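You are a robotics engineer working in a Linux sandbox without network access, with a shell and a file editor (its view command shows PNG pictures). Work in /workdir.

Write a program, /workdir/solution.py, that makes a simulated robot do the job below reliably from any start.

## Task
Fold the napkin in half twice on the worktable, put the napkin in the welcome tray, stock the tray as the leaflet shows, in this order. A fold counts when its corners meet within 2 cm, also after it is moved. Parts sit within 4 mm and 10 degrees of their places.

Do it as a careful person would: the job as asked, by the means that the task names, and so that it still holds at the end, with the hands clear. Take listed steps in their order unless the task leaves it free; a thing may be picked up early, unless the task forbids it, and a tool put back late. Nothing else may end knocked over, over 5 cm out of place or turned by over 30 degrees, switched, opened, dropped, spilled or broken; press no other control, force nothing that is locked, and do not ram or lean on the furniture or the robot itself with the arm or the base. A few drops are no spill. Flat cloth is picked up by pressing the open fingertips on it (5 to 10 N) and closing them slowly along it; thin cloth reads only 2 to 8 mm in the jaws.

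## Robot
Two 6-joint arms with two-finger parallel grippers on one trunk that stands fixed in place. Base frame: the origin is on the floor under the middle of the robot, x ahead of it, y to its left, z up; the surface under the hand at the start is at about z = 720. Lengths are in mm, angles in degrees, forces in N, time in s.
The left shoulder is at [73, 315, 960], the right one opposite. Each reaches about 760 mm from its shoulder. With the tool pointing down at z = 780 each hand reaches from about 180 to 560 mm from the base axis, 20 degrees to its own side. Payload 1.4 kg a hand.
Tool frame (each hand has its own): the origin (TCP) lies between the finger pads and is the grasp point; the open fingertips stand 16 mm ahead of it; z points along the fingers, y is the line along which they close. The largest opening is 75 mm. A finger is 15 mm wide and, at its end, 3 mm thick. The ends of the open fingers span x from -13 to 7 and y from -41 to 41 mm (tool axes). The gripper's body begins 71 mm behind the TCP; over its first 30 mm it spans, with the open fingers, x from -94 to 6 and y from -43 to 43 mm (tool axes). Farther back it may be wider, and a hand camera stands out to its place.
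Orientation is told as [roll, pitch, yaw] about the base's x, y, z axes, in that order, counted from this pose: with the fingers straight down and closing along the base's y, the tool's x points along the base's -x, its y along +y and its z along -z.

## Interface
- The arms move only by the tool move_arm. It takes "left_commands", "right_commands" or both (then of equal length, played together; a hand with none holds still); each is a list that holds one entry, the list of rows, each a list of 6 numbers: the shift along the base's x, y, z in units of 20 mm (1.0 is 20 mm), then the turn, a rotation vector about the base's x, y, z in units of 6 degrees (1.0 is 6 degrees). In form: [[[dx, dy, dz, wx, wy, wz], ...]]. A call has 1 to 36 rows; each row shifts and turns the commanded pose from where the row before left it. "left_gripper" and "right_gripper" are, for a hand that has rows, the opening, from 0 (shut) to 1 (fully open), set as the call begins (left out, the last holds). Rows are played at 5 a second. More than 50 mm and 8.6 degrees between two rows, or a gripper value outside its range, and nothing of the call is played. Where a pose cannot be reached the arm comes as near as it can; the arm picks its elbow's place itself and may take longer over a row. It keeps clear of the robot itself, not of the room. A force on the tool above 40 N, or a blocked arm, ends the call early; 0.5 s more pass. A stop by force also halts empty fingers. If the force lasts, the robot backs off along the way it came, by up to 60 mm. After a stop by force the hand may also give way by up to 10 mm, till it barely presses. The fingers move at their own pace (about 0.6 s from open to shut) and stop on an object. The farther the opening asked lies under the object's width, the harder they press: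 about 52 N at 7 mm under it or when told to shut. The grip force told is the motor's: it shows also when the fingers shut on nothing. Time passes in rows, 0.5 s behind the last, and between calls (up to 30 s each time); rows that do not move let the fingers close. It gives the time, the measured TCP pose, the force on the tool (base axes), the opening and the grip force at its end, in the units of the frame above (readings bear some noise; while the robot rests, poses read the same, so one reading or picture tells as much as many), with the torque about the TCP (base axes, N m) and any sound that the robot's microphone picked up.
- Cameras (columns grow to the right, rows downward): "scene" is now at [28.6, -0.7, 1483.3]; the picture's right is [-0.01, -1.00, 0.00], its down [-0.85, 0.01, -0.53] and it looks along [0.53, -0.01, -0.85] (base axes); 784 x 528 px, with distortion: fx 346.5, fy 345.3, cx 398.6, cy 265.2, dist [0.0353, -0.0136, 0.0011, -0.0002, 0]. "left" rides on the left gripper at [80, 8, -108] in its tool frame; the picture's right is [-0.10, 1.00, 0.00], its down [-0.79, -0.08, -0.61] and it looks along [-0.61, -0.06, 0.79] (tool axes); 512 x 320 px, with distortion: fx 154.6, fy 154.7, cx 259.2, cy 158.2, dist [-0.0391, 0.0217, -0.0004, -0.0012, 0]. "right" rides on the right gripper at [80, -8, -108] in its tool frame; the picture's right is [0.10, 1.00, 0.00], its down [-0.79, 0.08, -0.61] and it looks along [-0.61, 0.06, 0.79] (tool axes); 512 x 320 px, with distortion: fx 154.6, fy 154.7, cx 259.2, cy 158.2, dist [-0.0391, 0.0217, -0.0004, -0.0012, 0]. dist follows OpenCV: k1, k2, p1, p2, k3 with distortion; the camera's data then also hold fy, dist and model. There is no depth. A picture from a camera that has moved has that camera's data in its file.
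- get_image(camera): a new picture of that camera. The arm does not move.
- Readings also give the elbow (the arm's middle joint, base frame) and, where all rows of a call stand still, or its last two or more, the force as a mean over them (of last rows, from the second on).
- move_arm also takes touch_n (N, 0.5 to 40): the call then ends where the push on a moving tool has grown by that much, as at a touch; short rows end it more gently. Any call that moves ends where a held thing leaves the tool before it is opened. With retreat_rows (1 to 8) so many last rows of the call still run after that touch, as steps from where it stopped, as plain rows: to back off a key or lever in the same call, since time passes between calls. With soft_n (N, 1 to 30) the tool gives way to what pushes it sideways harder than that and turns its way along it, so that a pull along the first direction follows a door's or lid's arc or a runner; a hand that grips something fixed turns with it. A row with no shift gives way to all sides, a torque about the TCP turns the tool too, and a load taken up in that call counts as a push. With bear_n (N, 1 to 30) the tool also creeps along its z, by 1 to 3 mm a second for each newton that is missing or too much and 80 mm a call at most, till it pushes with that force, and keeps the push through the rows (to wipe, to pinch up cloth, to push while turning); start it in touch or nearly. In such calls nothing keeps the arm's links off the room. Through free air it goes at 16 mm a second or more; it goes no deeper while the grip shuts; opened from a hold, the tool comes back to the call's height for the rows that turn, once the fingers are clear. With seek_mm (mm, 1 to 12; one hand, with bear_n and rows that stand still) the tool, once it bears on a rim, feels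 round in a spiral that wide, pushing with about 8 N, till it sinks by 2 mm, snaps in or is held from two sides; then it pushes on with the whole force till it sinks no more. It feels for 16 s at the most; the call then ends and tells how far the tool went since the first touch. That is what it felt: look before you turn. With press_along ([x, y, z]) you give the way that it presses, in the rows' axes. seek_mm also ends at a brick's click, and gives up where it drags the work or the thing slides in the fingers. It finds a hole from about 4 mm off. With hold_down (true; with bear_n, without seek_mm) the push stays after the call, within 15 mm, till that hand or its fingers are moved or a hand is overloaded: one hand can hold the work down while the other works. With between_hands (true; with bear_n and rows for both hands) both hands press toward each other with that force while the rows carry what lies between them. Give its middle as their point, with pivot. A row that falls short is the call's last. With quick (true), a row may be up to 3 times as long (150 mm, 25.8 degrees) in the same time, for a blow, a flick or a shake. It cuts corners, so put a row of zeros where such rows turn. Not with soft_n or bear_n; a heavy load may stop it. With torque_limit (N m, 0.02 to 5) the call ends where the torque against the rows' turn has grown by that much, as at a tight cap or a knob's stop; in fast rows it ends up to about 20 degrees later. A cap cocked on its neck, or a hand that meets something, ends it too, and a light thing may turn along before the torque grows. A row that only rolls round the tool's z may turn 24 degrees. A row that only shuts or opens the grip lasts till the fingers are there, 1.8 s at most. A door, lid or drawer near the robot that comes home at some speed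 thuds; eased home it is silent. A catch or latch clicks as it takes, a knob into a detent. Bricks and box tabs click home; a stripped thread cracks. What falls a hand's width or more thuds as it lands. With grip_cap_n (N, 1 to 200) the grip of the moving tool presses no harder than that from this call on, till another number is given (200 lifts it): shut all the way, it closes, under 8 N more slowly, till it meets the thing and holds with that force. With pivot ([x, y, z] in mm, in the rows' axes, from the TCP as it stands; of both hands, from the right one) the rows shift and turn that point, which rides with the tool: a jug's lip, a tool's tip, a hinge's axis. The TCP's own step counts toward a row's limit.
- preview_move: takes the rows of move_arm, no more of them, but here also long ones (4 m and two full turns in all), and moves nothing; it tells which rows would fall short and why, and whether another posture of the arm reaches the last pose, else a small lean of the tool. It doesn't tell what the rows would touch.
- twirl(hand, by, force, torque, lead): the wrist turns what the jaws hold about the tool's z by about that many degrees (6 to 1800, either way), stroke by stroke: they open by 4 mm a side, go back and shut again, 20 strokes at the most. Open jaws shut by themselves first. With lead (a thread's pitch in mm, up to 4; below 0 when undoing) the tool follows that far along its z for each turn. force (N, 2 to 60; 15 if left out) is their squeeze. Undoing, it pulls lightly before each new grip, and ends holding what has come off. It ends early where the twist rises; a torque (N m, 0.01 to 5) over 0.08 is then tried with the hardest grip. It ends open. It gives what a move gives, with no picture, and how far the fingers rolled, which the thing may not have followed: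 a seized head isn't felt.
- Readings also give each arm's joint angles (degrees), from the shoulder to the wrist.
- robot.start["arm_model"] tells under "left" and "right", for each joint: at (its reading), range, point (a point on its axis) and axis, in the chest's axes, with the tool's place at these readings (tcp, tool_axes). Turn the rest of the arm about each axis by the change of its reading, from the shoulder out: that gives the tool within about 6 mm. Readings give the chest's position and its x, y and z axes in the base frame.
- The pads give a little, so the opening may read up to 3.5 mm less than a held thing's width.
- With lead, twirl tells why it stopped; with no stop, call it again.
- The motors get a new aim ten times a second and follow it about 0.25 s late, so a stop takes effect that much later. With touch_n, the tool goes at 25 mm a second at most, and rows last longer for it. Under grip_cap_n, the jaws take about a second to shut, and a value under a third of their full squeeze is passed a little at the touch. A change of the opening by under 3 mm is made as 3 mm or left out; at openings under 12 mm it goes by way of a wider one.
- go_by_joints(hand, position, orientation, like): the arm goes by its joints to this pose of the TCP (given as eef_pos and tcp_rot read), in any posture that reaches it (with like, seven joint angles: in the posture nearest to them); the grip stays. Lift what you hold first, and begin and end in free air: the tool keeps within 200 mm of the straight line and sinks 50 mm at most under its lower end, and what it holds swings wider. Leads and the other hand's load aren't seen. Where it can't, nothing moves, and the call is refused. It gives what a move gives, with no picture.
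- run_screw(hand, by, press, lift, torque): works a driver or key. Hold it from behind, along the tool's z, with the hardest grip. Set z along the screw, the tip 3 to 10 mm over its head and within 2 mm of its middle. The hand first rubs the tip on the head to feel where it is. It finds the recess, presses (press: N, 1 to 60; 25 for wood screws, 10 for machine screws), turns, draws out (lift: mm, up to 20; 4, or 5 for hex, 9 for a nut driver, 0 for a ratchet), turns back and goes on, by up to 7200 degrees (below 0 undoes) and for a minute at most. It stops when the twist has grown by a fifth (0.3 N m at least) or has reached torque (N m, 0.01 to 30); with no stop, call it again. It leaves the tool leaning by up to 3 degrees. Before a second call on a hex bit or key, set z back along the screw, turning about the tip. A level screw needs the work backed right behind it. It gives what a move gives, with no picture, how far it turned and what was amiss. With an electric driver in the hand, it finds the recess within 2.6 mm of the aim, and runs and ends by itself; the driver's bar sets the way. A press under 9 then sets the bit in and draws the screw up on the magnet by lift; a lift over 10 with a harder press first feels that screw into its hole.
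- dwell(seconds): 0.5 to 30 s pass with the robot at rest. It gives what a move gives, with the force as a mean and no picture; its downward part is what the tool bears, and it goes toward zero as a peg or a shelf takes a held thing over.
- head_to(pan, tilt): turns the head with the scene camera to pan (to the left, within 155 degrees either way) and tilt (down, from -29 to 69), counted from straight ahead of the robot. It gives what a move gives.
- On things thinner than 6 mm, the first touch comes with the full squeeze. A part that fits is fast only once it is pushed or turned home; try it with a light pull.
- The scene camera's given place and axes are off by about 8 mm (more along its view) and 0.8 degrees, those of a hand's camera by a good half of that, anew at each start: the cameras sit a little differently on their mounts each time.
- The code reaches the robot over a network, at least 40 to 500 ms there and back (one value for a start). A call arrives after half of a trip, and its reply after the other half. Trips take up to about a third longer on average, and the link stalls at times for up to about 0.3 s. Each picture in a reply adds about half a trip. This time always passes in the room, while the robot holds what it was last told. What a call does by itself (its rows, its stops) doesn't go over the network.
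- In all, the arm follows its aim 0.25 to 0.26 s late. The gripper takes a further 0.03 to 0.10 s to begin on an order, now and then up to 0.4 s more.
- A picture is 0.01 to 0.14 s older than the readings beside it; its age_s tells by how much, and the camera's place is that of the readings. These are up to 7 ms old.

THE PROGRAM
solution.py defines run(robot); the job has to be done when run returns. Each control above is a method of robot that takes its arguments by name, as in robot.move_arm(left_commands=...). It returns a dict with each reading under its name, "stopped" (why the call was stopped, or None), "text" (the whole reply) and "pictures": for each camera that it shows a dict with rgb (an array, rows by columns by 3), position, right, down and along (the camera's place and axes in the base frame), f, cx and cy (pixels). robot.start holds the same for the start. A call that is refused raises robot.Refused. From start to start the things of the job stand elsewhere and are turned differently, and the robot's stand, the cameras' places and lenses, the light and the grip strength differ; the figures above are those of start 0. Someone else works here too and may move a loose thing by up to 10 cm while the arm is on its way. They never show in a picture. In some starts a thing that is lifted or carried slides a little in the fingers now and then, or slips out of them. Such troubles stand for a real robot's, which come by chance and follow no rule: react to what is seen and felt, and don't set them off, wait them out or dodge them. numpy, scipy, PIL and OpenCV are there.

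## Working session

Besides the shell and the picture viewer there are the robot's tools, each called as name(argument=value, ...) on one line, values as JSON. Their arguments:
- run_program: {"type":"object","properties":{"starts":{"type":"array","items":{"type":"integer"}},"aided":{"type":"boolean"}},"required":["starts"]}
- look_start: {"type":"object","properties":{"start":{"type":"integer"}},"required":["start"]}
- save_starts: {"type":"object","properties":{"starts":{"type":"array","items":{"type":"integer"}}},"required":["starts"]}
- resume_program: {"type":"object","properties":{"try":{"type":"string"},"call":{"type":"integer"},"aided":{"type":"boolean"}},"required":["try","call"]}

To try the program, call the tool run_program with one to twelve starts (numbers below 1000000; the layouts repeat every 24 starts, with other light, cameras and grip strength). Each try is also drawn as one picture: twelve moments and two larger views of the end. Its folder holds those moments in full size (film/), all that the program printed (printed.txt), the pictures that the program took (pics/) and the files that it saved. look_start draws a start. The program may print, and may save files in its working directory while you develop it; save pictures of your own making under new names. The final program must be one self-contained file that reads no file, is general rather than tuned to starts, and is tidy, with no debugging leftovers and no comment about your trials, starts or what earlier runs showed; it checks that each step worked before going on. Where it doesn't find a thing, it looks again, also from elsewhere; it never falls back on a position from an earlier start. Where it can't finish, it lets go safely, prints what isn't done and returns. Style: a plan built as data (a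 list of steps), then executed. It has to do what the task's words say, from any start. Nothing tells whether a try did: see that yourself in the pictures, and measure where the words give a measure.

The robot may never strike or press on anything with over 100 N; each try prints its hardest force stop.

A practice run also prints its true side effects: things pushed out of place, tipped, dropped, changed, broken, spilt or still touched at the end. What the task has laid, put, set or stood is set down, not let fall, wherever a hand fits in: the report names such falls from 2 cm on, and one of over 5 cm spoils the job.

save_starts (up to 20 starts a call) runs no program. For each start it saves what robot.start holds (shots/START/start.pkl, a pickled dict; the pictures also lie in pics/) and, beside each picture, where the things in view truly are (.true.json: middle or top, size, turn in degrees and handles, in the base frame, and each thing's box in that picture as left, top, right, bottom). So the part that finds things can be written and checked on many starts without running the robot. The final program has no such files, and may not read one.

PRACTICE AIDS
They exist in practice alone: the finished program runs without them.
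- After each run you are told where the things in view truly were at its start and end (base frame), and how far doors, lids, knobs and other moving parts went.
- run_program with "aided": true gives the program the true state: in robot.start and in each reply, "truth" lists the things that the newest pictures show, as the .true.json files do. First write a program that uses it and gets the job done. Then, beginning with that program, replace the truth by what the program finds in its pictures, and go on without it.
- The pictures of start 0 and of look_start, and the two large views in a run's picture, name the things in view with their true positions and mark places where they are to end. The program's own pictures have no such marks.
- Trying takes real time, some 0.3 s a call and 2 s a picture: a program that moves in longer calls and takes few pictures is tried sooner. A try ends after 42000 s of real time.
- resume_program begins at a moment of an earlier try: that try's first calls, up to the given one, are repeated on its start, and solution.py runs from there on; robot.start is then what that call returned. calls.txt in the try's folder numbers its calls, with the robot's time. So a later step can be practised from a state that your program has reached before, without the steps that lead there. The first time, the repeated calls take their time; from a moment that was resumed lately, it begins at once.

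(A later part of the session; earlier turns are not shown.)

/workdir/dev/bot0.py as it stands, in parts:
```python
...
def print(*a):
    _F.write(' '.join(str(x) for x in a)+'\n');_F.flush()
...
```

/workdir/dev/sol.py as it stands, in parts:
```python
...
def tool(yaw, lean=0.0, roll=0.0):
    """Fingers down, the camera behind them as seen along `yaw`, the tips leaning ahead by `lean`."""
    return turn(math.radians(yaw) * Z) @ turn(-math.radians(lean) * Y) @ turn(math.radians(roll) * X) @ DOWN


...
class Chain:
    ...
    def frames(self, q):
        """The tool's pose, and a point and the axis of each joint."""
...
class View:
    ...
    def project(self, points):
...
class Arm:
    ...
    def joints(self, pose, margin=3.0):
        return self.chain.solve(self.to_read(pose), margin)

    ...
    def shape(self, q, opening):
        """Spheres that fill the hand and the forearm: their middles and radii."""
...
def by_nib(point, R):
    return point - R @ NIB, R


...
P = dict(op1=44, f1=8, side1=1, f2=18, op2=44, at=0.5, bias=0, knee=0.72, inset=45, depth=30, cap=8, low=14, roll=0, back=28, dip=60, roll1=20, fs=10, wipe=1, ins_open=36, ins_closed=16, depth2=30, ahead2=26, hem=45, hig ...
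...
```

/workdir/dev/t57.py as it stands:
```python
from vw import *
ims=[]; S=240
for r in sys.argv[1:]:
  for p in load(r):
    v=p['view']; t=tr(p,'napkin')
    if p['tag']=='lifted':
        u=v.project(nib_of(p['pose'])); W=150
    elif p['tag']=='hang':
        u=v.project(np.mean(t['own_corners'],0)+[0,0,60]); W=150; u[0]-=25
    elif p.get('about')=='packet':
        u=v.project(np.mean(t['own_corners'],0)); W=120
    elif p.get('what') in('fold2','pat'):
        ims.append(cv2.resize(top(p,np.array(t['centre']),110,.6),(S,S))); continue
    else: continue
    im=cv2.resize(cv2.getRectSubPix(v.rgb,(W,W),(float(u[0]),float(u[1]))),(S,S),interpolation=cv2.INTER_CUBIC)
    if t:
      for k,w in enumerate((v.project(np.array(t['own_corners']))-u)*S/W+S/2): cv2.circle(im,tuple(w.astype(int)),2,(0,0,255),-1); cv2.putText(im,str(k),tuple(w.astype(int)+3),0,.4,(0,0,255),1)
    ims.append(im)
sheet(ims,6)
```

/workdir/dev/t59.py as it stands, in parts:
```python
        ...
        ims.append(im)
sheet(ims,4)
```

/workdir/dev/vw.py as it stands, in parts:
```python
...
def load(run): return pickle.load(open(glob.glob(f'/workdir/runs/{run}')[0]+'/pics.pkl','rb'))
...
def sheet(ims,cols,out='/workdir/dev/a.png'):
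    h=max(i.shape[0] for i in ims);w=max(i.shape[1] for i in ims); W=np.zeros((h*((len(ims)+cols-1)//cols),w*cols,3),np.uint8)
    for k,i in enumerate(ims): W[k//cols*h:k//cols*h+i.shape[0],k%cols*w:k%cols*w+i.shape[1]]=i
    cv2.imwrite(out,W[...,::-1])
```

resume_program(try="061_start288", call=93, aided=true)

```text
start 288: the program ran to its end; ended at 313 s after 28 calls; force stops 0; side effects: none; picture: runs/063_start288/film.png
truly, at the start (base frame, mm): napkin middle [457.0, 40.0, 742.0], its own corners [[462.0, 38.0, 720.0], [503.0, -40.0, 725.0], [401.0, 6.0, 721.0], [464.0, 132.0, 721.0]], 20% lying open; worktable top [660.0, -5.0, 720.0], turned -90.0 degrees; welcome tray top [536.0, -276.0, 726.0], turned 166.0 degrees; welcome tray middle [521.0, -337.0, 734.0], turned 166.0 degrees; schnapps flask middle [333.0, 363.0, 790.0], turned -149.0 degrees; cranberry jam jar middle [661.0, 262.0, 740.0], turned -86.0 degrees; apricot jam jar middle [267.0, 301.0, 740.0], turned 87.0 degrees; little honey jar middle [602.0, 360.0, 753.0], turned -122.0 degrees; pewter cup middle [539.0, 404.0, 751.0], turned 52.0 degrees; pewter cup middle [424.0, 365.0, 751.0], turned -92.0 degrees; souvenir cow bell middle [422.0, 285.0, 757.0], turned -92.0 degrees; wooden heart middle [410.0, 481.0, 730.0], turned 179.0 degrees; pantry board middle [463.0, 324.0, 724.0], turned -92.0 degrees
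truly, at the end (base frame, mm): napkin middle [423.0, -19.0, 725.0], its own corners [[352.0, -91.0, 724.0], [366.0, -81.0, 720.0], [353.0, -84.0, 721.0], [356.0, -86.0, 721.0]], 25% lying open; worktable top [660.0, -5.0, 720.0], turned -90.0 degrees; welcome tray middle [521.0, -337.0, 734.0], turned 166.0 degrees; schnapps flask middle [333.0, 363.0, 790.0], turned -149.0 degrees; cranberry jam jar middle [661.0, 262.0, 740.0], turned -86.0 degrees; apricot jam jar middle [267.0, 301.0, 740.0], turned 87.0 degrees; little honey jar middle [602.0, 360.0, 753.0], turned -122.0 degrees; pewter cup middle [539.0, 404.0, 751.0], turned 52.0 degrees; pewter cup middle [424.0, 365.0, 751.0], turned -92.0 degrees; souvenir cow bell middle [422.0, 285.0, 757.0], turned -92.0 degrees; wooden heart middle [410.0, 481.0, 730.0], turned 179.0 degrees; pantry board middle [463.0, 324.0, 724.0], turned -92.0 degrees
```

resume_program(try="061_start288", call=93, aided=true)

```text
start 288: the program ran to its end; ended at 256 s after 8 calls; force stops 0; side effects: none; picture: runs/064_start288/film.png
truly, at the start (base frame, mm): napkin middle [457.0, 40.0, 742.0], its own corners [[462.0, 38.0, 720.0], [503.0, -40.0, 725.0], [401.0, 6.0, 721.0], [464.0, 132.0, 721.0]], 20% lying open; worktable top [660.0, -5.0, 720.0], turned -90.0 degrees; welcome tray top [536.0, -276.0, 726.0], turned 166.0 degrees; welcome tray middle [521.0, -337.0, 734.0], turned 166.0 degrees; schnapps flask middle [333.0, 363.0, 790.0], turned -149.0 degrees; cranberry jam jar middle [661.0, 262.0, 740.0], turned -86.0 degrees; apricot jam jar middle [267.0, 301.0, 740.0], turned 87.0 degrees; little honey jar middle [602.0, 360.0, 753.0], turned -122.0 degrees; pewter cup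 middle [539.0, 404.0, 751.0], turned 52.0 degrees; pewter cup middle [424.0, 365.0, 751.0], turned -92.0 degrees; souvenir cow bell middle [422.0, 285.0, 757.0], turned -92.0 degrees; wooden heart middle [410.0, 481.0, 730.0], turned 179.0 degrees; pantry board middle [463.0, 324.0, 724.0], turned -92.0 degrees
truly, at the end (base frame, mm): napkin middle [431.0, 45.0, 721.0], its own corners [[272.0, 3.0, 724.0], [562.0, -44.0, 723.0], [563.0, -47.0, 722.0], [278.0, 7.0, 721.0]], 50% lying open; welcome tray top [536.0, -276.0, 726.0], turned 166.0 degrees; welcome tray middle [521.0, -337.0, 734.0], turned 166.0 degrees; schnapps flask middle [333.0, 363.0, 790.0], turned -149.0 degrees; cranberry jam jar middle [661.0, 262.0, 740.0], turned -86.0 degrees; apricot jam jar middle [267.0, 301.0, 740.0], turned 87.0 degrees; little honey jar middle [602.0, 360.0, 753.0], turned -122.0 degrees; pewter cup middle [539.0, 404.0, 751.0], turned 52.0 degrees; pewter cup middle [424.0, 365.0, 751.0], turned -92.0 degrees; souvenir cow bell middle [422.0, 285.0, 757.0], turned -92.0 degrees; pantry board middle [463.0, 324.0, 724.0], turned -92.0 degrees; welcome tray leaflet middle [821.0, -29.0, 853.0], turned -92.0 degrees
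EXC n move
    self.follow({arm: arm.along_line(*poses) for arm, poses in ways.items()}, **options)
    ~~~~~~~~~~~^^^^^^^^^^^^^^^^^^^^^^^^^^^^^^^^^^^^^^^^^^^^^^^^^^^^^^^^^^^^^^^^^^^^^^^^^
  File "/workdir/dev/sol.py", line 679, in follow
    raise Trouble(why)
sol.Trouble: a hand fell short of its way
```

resume_program(try="061_start288", call=93, aided=true)

```text
start 288: the program ran to its end; ended at 310 s after 26 calls; force stops 0; side effects: none; picture: runs/065_start288/film.png
truly, at the start (base frame, mm): napkin middle [457.0, 40.0, 742.0], its own corners [[462.0, 38.0, 720.0], [503.0, -40.0, 725.0], [401.0, 6.0, 721.0], [464.0, 132.0, 721.0]], 20% lying open; worktable top [660.0, -5.0, 720.0], turned -90.0 degrees; welcome tray top [536.0, -276.0, 726.0], turned 166.0 degrees; welcome tray middle [521.0, -337.0, 734.0], turned 166.0 degrees; schnapps flask middle [333.0, 363.0, 790.0], turned -149.0 degrees; cranberry jam jar middle [661.0, 262.0, 740.0], turned -86.0 degrees; apricot jam jar middle [267.0, 301.0, 740.0], turned 87.0 degrees; little honey jar middle [602.0, 360.0, 753.0], turned -122.0 degrees; pewter cup middle [539.0, 404.0, 751.0], turned 52.0 degrees; pewter cup middle [424.0, 365.0, 751.0], turned -92.0 degrees; souvenir cow bell middle [422.0, 285.0, 757.0], turned -92.0 degrees; wooden heart middle [410.0, 481.0, 730.0], turned 179.0 degrees; pantry board middle [463.0, 324.0, 724.0], turned -92.0 degrees
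truly, at the end (base frame, mm): napkin middle [427.0, -19.0, 725.0], its own corners [[340.0, -63.0, 727.0], [359.0, -85.0, 721.0], [359.0, -91.0, 721.0], [346.0, -60.0, 722.0]], 26% lying open; worktable top [660.0, -5.0, 720.0], turned -90.0 degrees; welcome tray middle [521.0, -337.0, 734.0], turned 166.0 degrees; schnapps flask middle [333.0, 363.0, 790.0], turned -149.0 degrees; cranberry jam jar middle [661.0, 262.0, 740.0], turned -86.0 degrees; apricot jam jar middle [267.0, 301.0, 740.0], turned 87.0 degrees; little honey jar middle [602.0, 360.0, 753.0], turned -122.0 degrees; pewter cup middle [539.0, 404.0, 751.0], turned 52.0 degrees; pewter cup middle [424.0, 365.0, 751.0], turned -92.0 degrees; souvenir cow bell middle [422.0, 285.0, 757.0], turned -92.0 degrees; wooden heart middle [410.0, 481.0, 730.0], turned 179.0 degrees; pantry board middle [463.0, 324.0, 724.0], turned -92.0 degrees
```

```bash
cd /workdir/dev; for r in 063 064 065; do grep -v "look\|NAP\|SAVED\|SEE spread" ../runs/${r}_start288/log.txt | cut -c1-220; done; sed -i "s/    elif p.get('about')=='packet':/    elif p['tag']=='hang':\n        u=v.project(np.mean(t['own_corners'],0)+[0,0,60]); W=150; u[0]-=25\n    elif p.get('about')=='packet':/; s/S=320/S=240/; s/sheet(ims,4)/sheet(ims,6)/" t57.py; python t57.py 063_start288 064_start288 065_start288
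```

```text
[0 0s 0r] VARIANT dict(pkl='061_start288/swivel_16.pkl',close=1,carry=0,P=dict(m=2,leans=(20,46)),**{'from':2})
[2 243s 3r] NOTE ('snap', [1.1, 0.1])
[2 243s 3r] PLAN [(array([441., 101., 720.]), -100, 40, 72), (array([422.,  -6., 720.]), 80, 40, 72)]
[9 260s 23r]    pressed l open 72.2 sq 0.1 off [ 2.  -1.9 -3.3] F [-3.1  2.6 15. ] r open 71.6 sq 0.0 off [-3.3  0.9 -0.2] F [-3.1 -4.  25. ]
[10 268s 84r]   grip left 5.3 6.6N nib [444.9  94.9 716.6] [-100.3   42.     0.4] F [-1.3  2.  14.8] right 7.0 7.0N nib [418.7   0.8 720. ] [80.  44.   1.7] F [-2.5 -1.4 22.8]
[11 270s 98r]    lifted l open 2.6 sq 52.2 off [-3.6 -2.1 27.4] F [ 3.7 -2.1 -3.3] r open 2.9 sq 51.8 off [ 4.5  2.9 31.4] F [-1.   1.  -2.9]
[17 278s 134r] HANG 2 [37, 18, 18, 7, 22, 31] [[213.0, -80.0, 781.0], [248.0, -70.0, 790.0], [234.0, -74.0, 779.0], [219.0, -81.0, 785.0]]
[19 286s 163r]   grip left 29.6 0.1N nib [470.7  37.3 725. ] [-80.1  43.6 -16.1] F [-6.   0.   1.3] right 29.8 0.1N nib [476.8 -73.6 733.5] [82.2 43.4 13.3] F [-1.2  0.4  2.1]
[23 297s 174r] SEE fold2 area 0.26 sides [155. 145. 139. 153.] true 0.25 [18, 4, 13, 7, 8, 11] [4. 0. 1. 1.]
[0 0s 1r] VARIANT dict(pkl='061_start288/swivel_16.pkl',close=1,carry=0,P=dict(m=4,ff=10,fc=10),**{'from':2})
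[2 243s 3r] NOTE ('snap', [1.1, 0.1])
[2 243s 3r] PLAN [(array([444., 115., 720.]), -10, 10, 40), (array([420., -18., 720.]), -10, 0, 40)]
[6 253s 10r]    ! left hand out of reach, approached as far as the arm can: row 2 (row 2: the arm would meet the other arm; short by 4.0 mm and 0.0 degrees)
[7 254s 11r]   grip right 39.8 0.0N nib [415.9 -20.3 755.4] [-10.1  -0.9  -0.5] F [1.7 0.8 1.4]
[8 256s 12r]    ! right hand out of reach, approached as far as the arm can: row 1 (row 1: the arm would meet the other arm; short by 19.0 mm and 1.0 degrees)
[8 256s 12r] Traceback (most recent call last):
  File "/workdir/dev/sol.py", line 1317, in lay
    self.pinch(lay.pinches)
    ~~~~~~~~~~^^^^^^^^^^^^^
  File "/workdir/dev/sol.py", line 1243, in pinch
    poses, like = self.approach(pinches), next(iter(pinches.values()))
                  ~~~~~~~~~~~~~^^^^^^^^^
  File "/workdir/dev/sol.py", line 1237, in approach
    self.body.move({arm: [pose] for arm, pose in hover.items()}, pace=18)
    ~~~~~~~~~~~~~~^^^^^^^^^^^^^^^^^^^^^^^^^^^^^^^^^^^^^^^^^^^^^^^^^^^^^^^
  File "/workdir/dev/sol.py", line 683, in move
    self.follow({arm: arm.along_line(*poses) for arm, poses in ways.items()}, **options)
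    ~~~~~~~~~~~^^^^^^^^^^^^^^^^^^^^^^^^^^^^^^^^^^^^^^^^^^^^^^^^^^^^^^^^^^^^^^^^^^^^^^^^^
  File "/workdir/dev/sol.py", line 679, in follow
    raise Trouble(why)
sol.Trouble: a hand fell short of its way

During handling of the above exception, another exception occurred:

Traceback (most recent call last):
  File "/workdir/dev/hs.py", line 41, in run
    try: f(robot)
         ~^^^^^^^
  File "solution.py", line 10, in run
  File "/workdir/dev/sol.py", line 1548, in fold_again
    self.lay(first(self.folds(wishes, HALF, 210), 'there is no room to fold the napkin again'))
    ~~~~~~~~^^^^^^^^^^^^^^^^^^^^^^^^^^^^^^^^^^^^^^^^^^^^^^^^^^^^^^^^^^^^^^^^^^^^^^^^^^^^^^^^^^^
  File "/workdir/dev/sol.py", line 1334, in lay
    self.let_go([arm for arm in arms if arm.opening < 20 or nib_of(arm.pose)[2] < TABLE_Z + 40])
    ~~~~~~~~~~~^^^^^^^^^^^^^^^^^^^^^^^^^^^^^^^^^^^^^^^^^^^^^^^^^^^^^^^^^^^^^^^^^^^^^^^^^^^^^^^^^
  File "/workdir/dev/sol.py", line 1266, in let_go
    self.body.move({arm: [self.raised(arm, arm.pose, 35), self.raised(arm, shifted(arm.pose, 20 * arm.side * Y), 70)]
    ~~~~~~~~~~~~~~^^^^^^^^^^^^^^^^^^^^^^^^^^^^^^^^^^^^^^^^^^^^^^^^^^^^^^^^^^^^^^^^^^^^^^^^^^^^^^^^^^^^^^^^^^^^^^^^^^^
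  File "/workdir/dev/sol.py", line 683, in move
    self.follow({arm: arm.along_line(*poses) for arm, poses in ways.items()}, **options)
    ~~~~~~~~~~~^^^^^^^^^^^^^^^^^^^^^^^^^^^^^^^^^^^^^^^^^^^^^^^^^^^^^^^^^^^^^^^^^^^^^^^^^
  File "/workdir/dev/sol.py", line 679, in follow
    raise Trouble(why)
sol.Trouble: a hand fell short of its way

[0 0s 1r] VARIANT dict(pkl='061_start288/swivel_16.pkl',close=1,carry=0,P=dict(m=1,leans=(10,41)),**{'from':2})
[2 243s 3r] NOTE ('snap', [1.1, 0.1])
[2 243s 3r] PLAN [(array([432.,  48., 720.]), 80, 10, 72)]
[9 261s 17r]    pressed r open 72.4 sq 1.0 off [ 0.1  4.7 -1.6] F [-2.2 -2.2 19.8]
[10 268s 48r]   grip right 6.0 7.3N nib [432.4  52.2 718.1] [80.6  9.6 -0.2] F [-2.1 -2.  21.1]
[11 270s 55r]    lifted r open 2.7 sq 52.4 off [-2.1 -0.2 18.2] F [ 5.2  7.2 -2.6]
[15 276s 76r] HANG 2 [53, 45, 3, 16, 51, 47] [[204.0, -97.0, 792.0], [256.0, -93.0, 783.0], [254.0, -92.0, 785.0], [210.0, -85.0, 784.0]]
[17 284s 106r]   grip right 29.8 0.0N nib [472.5 -23.6 733.6] [78.5 13.4 12.1] F [-5.  -2.4  0.5]
[21 294s 121r] SEE fold2 area 0.26 sides [146. 143. 140. 160.] true 0.26 [30, 34, 6, 8, 34, 28] [7. 1. 1. 2.]
```

View /workdir/dev/a.png

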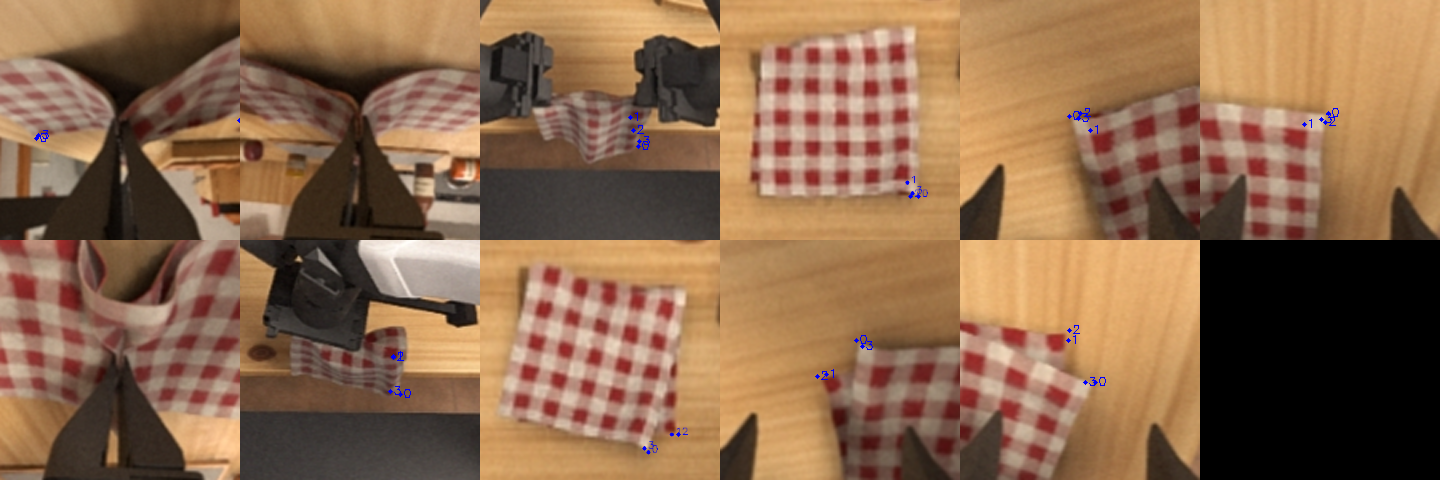

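```bash
cd /workdir; cd runs; cat 060_*/log.txt 058_*/log.txt | grep "TROUBLE" | sed 's/^\[[^]]*\] //; s/\[.*//' | sort | uniq -c | sort -rn | head; cat 060_*/log.txt 058_*/log.txt | grep "   !" | sed 's/^\[[^]]*\] *//; s/[0-9.]\+//g' | sort | uniq -c | sort -rn | head -8 | cut -c1-200; grep -B3 "would meet" 060_start489/log.txt | grep -v NAP | cut -c1-210 | head -24
```

```text
    650 TROUBLE there is no room to fold the napkin 
     16 TROUBLE a hand fell short of its way 
     10 TROUBLE the napkin is not in the fingers 
      8 TROUBLE there is no room to fold the napkin again 
      2 TROUBLE the right hand cannot reach 
      2 TROUBLE the hands cannot hold the napkin there 
      2 TROUBLE stopped in row 5 (right hand): the held thing left the tool; the commanded pose is now the measured one 
      2 TROUBLE stopped in row 5 (left hand): the arm was blocked (arm near the other arm); the commanded pose is now the measured one 
      2 TROUBLE no unfold 
      1 TROUBLE the left hand cannot reach 
     45 ! left hand out of reach, approached as far as the arm can: row  (row : the arm would meet the other arm; short by  mm and  degrees)
     32 ! right hand out of reach, approached as far as the arm can: row  (row : the arm would meet the other arm; short by  mm and  degrees)
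      5 ! left hand out of reach, approached as far as the arm can: row  (row : the arm can't take that pose from this posture; short by  mm and  degrees)
      4 ! stopped in row  (right hand): the held thing left the tool; the commanded pose is now the measured one
      4 ! right hand out of reach, approached as far as the arm can: row  (row : the arm can't take that pose from this posture; short by  mm and  degrees)
      4 ! left hand out of reach, approached as far as the arm can: row  (row : the arm is stretched; short by  mm and  degrees)
      2 ! stopped in row  (left hand): the held thing left the tool; the commanded pose is now the measured one
      1 ! right hand out of reach, approached as far as the arm can: row  (row : the arm is stretched; short by  mm and  degrees)
[181 461s 1576r] SEE spread area 0.78 sides [268. 223. 268. 262.] true 0.77 [228, 258, 248, 216, 359, 310] [ 1. 20.  8.  1.]
[181 461s 1577r] PLAN [(array([ 376., -211.,  720.]), -11, 40, 46), (array([ 566., -212.,  720.]), -1, 10, 46)]
[183 474s 1589r]    ! right hand out of reach, approached as far as the arm can: row 21 (row 21: the arm would meet the other arm; short by 21.0 mm and 1.0 degrees)
[184 475s 1590r]    ! left hand out of reach, approached as far as the arm can: row 1 (row 1: the arm would meet the other arm; short by 19.0 mm and 1.0 degrees)
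[185 476s 1590r]    ! left hand out of reach, approached as far as the arm can: row 1 (row 1: the arm would meet the other arm; short by 15.0 mm and 1.0 degrees)
[186 477s 1591r]    ! left hand out of reach, approached as far as the arm can: row 1 (row 1: the arm would meet the other arm; short by 15.0 mm and 1.0 degrees)
[187 478s 1592r]    ! left hand out of reach, approached as far as the arm can: row 1 (row 1: the arm would meet the other arm; short by 13.0 mm and 1.0 degrees)
[188 478s 1592r]    ! left hand out of reach, approached as far as the arm can: row 1 (row 1: the arm would meet the other arm; short by 15.0 mm and 1.0 degrees)
[189 479s 1593r]    ! left hand out of reach, approached as far as the arm can: row 1 (row 1: the arm would meet the other arm; short by 11.0 mm and 1.0 degrees)
[190 480s 1594r]    ! left hand out of reach, approached as far as the arm can: row 1 (row 1: the arm would meet the other arm; short by 15.0 mm and 1.0 degrees)
[191 481s 1594r]    ! left hand out of reach, approached as far as the arm can: row 1 (row 1: the arm would meet the other arm; short by 14.0 mm and 1.0 degrees)
[192 481s 1595r]    ! left hand out of reach, approached as far as the arm can: row 1 (row 1: the arm would meet the other arm; short by 13.0 mm and 1.0 degrees)
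[193 482s 1596r]    ! left hand out of reach, approached as far as the arm can: row 1 (row 1: the arm would meet the other arm; short by 15.0 mm and 1.0 degrees)
[194 483s 1596r]    ! left hand out of reach, approached as far as the arm can: row 1 (row 1: the arm would meet the other arm; short by 11.0 mm and 1.0 degrees)
[195 484s 1597r]    ! left hand out of reach, approached as far as the arm can: row 1 (row 1: the arm would meet the other arm; short by 14.0 mm and 1.0 degrees)
[196 484s 1598r]    ! left hand out of reach, approached as far as the arm can: row 1 (row 1: the arm would meet the other arm; short by 15.0 mm and 1.0 degrees)
[197 485s 1599r]    ! left hand out of reach, approached as far as the arm can: row 1 (row 1: the arm would meet the other arm; short by 13.0 mm and 1.0 degrees)
[198 486s 1600r]    ! left hand out of reach, approached as far as the arm can: row 1 (row 1: the arm would meet the other arm; short by 15.0 mm and 1.0 degrees)
[202 491s 1606r]    ! left hand out of reach, approached as far as the arm can: row 3 (row 3: the arm would meet the other arm; short by 15.0 mm and 1.0 degrees)
[203 492s 1606r]    stopped stopped in row 1 (left hand): the arm was blocked (arm near the other arm); the commanded pose is now the measured one
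[203 492s 1606r] TROUBLE stopped in row 1 (left hand): the arm was blocked (arm near the other arm); the commanded pose is now the measured one [45.8, 45.8]
[204 493s 1607r]    ! left hand out of reach, approached as far as the arm can: row 1 (row 1: the arm would meet the other arm; short by 16.0 mm and 1.0 degrees)
[205 494s 1608r]    ! left hand out of reach, approached as far as the arm can: row 1 (row 1: the arm would meet the other arm; short by 18.0 mm and 1.0 degrees)
[205 494s 1608r]    ! right hand out of reach, approached as far as the arm can: row 1 (row 1: the arm would meet the other arm; short by 10.0 mm and 1.0 degrees)
```

```bash
cd /workdir/dev; cat > t61.py <<'E'
from mock import *
from vw import load,sheet
ims=[]
for r,poses in (('062_start288',{'left':([313,124,720],[-101,41,2]),'right':([305,54,726],[82,42,-3])}),):
    d,al=pickle.load(open('/workdir/runs/061_start288/swivel_16.pkl','rb')); p=[p for p in load(r) if p['tag']=='x'][0]; v=p['view']
    im=cv2.resize(v.rgb,None,fx=2,fy=2,interpolation=cv2.INTER_CUBIC); raw=im.copy()
    for a in d['arms']:
        n,y=poses[a.name]; q=a.joints(by_nib(np.array(n,float),tool(*y))); print(a.name,np.degrees(q).round()); C,R=a.shape(q,2); P_=a.chain.frames(q)[2]
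        for c,r_ in zip(C,R):
            if r_>11: cv2.circle(im,tuple((v.project(c)*2).astype(int)),int(r_*2*v.K[0,0]/((c-v.p)@v.R[:,2])),(0,255,0),1)
        for k,c in enumerate(P_): cv2.putText(im,str(k),tuple((v.project(c)*2).astype(int)),0,.6,(255,0,0),2)
    ims+=[im[350:1000,250:1400]]
sheet(ims,1); print(d['arms'][1].chain.P.round(),d['arms'][1].chain.p.round(),d['arms'][1].chain.A)
E
python t61.py
```

```text
left [ 21.  29. 140.  -1.  49. -77.]
right [ 51.  37. 127. -25.  72. -21.]
[[  60. -300.  919.]
 [  80. -300.  960.]
 [  80. -300. 1224.]
 [  20. -300. 1469.]
 [ -20. -300. 1543.]
 [  20. -300. 1543.]] [  64. -134. 1543.] [[ 0.  0.  1.]
 [ 0.  1.  0.]
 [ 0.  1.  0.]
 [ 0.  1. -0.]
 [ 1. -0. -0.]
 [ 0.  1. -0.]]
```

View /workdir/dev/a.png

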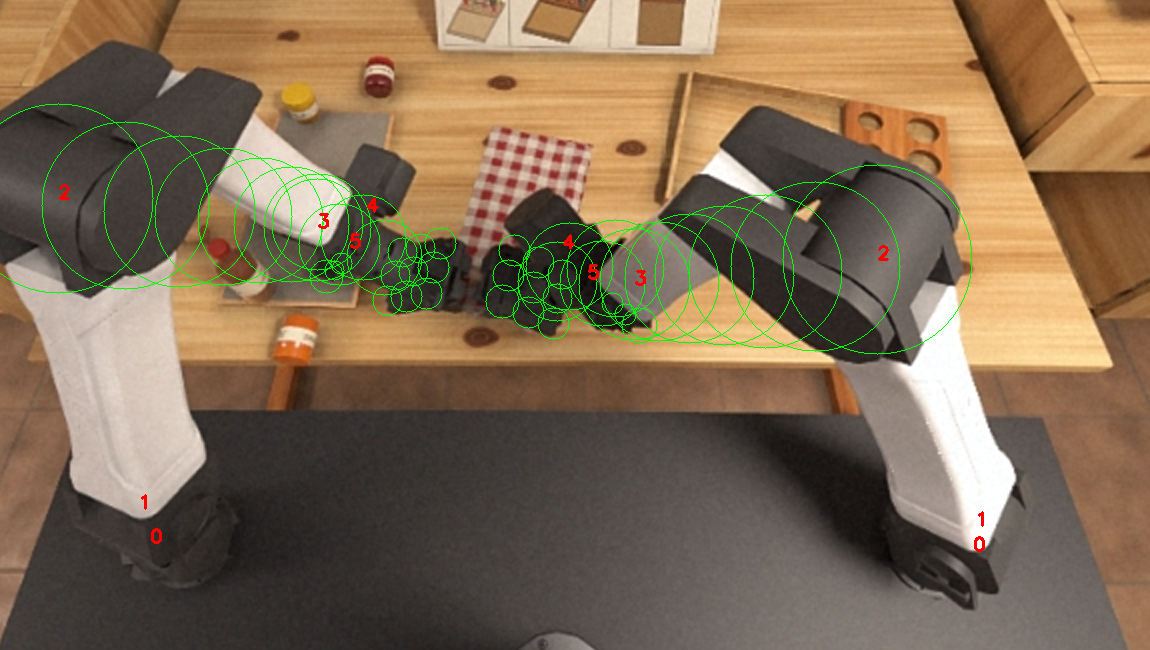

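```bash
cd /workdir; ls; ls dev dev/src; wc -l dev/src/*.py; du -sh runs; df -h /workdir | tail -1
```

```text
dev
pics
runs
shots
solution.py
start0
dev:
__pycache__
a.png
b.png
base.py
bot0.py
build.py
cl.py
cloths.pkl
edge.py
foldx.py
fric.py
fric2.py
hs.py
kin0.py
lab.py
m0.png
m1.png
m2.png
m3.png
mock.py
mont.py
o.txt
p_cal.py
p_d1.py
p_d2.py
p_d3.py
p_f2.py
p_fold.py
p_gt.py
p_k.py
p_lab.py
p_lab2.py
p_lab3.py
p_lab4.py
p_lab5.py
p_p1.py
p_pt.py
p_r1.py
p_ridge.py
p_rv.py
p_sw.py
p_tn.py
reach.py
rect.py
reg.py
reg19.pkl
reg2.pkl
reg44.pkl
reg8.pkl
sm.sh
sm2.py
sol.py
sol_058.py
sol_060.py
src
src_old1
src_old2
src_old3
src_old4
src_old5
src_old6
src_old7
t1.py
t10.py
t11.py
t12.py
t13.py
t14.py
t15.py
t16.py
t17.py
t18.py
t19.py
t2.py
t20.py
t21.py
t22.py
t23.py
t24.py
t25.py
t26.py
t27.py
t28.py
t29.py
t3.py
t30.py
t31.py
t32.py
t33.py
t34.py
t35.py
t36.py
t37.py
t38.py
t39.py
t4.py
t40.py
t41.py
t42.py
t43.py
t44.py
t45.py
t46.py
t47.py
t48.py
t49.py
t5.py
t50.py
t51.py
t52.py
t53.py
t54.py
t55.py
t56.py
t57.py
t58.py
t59.py
t6.py
t60.py
t61.py
t7.py
t8.py
t9.py
tips.py
truth.txt
variants.txt
vw.py

dev/src:
a_geometry.py
b_table.py
c_arms.py
d_room.py
e_tray.py
g_cloth.py
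k_hands.py
m_napkin.py
  220 dev/src/a_geometry.py
  159 dev/src/b_table.py
  346 dev/src/c_arms.py
   48 dev/src/d_room.py
   31 dev/src/e_tray.py
  164 dev/src/g_cloth.py
  122 dev/src/k_hands.py
  533 dev/src/m_napkin.py
 1623 total
15G	runs
/dev/vda        252G   16G   66G  20% /
```

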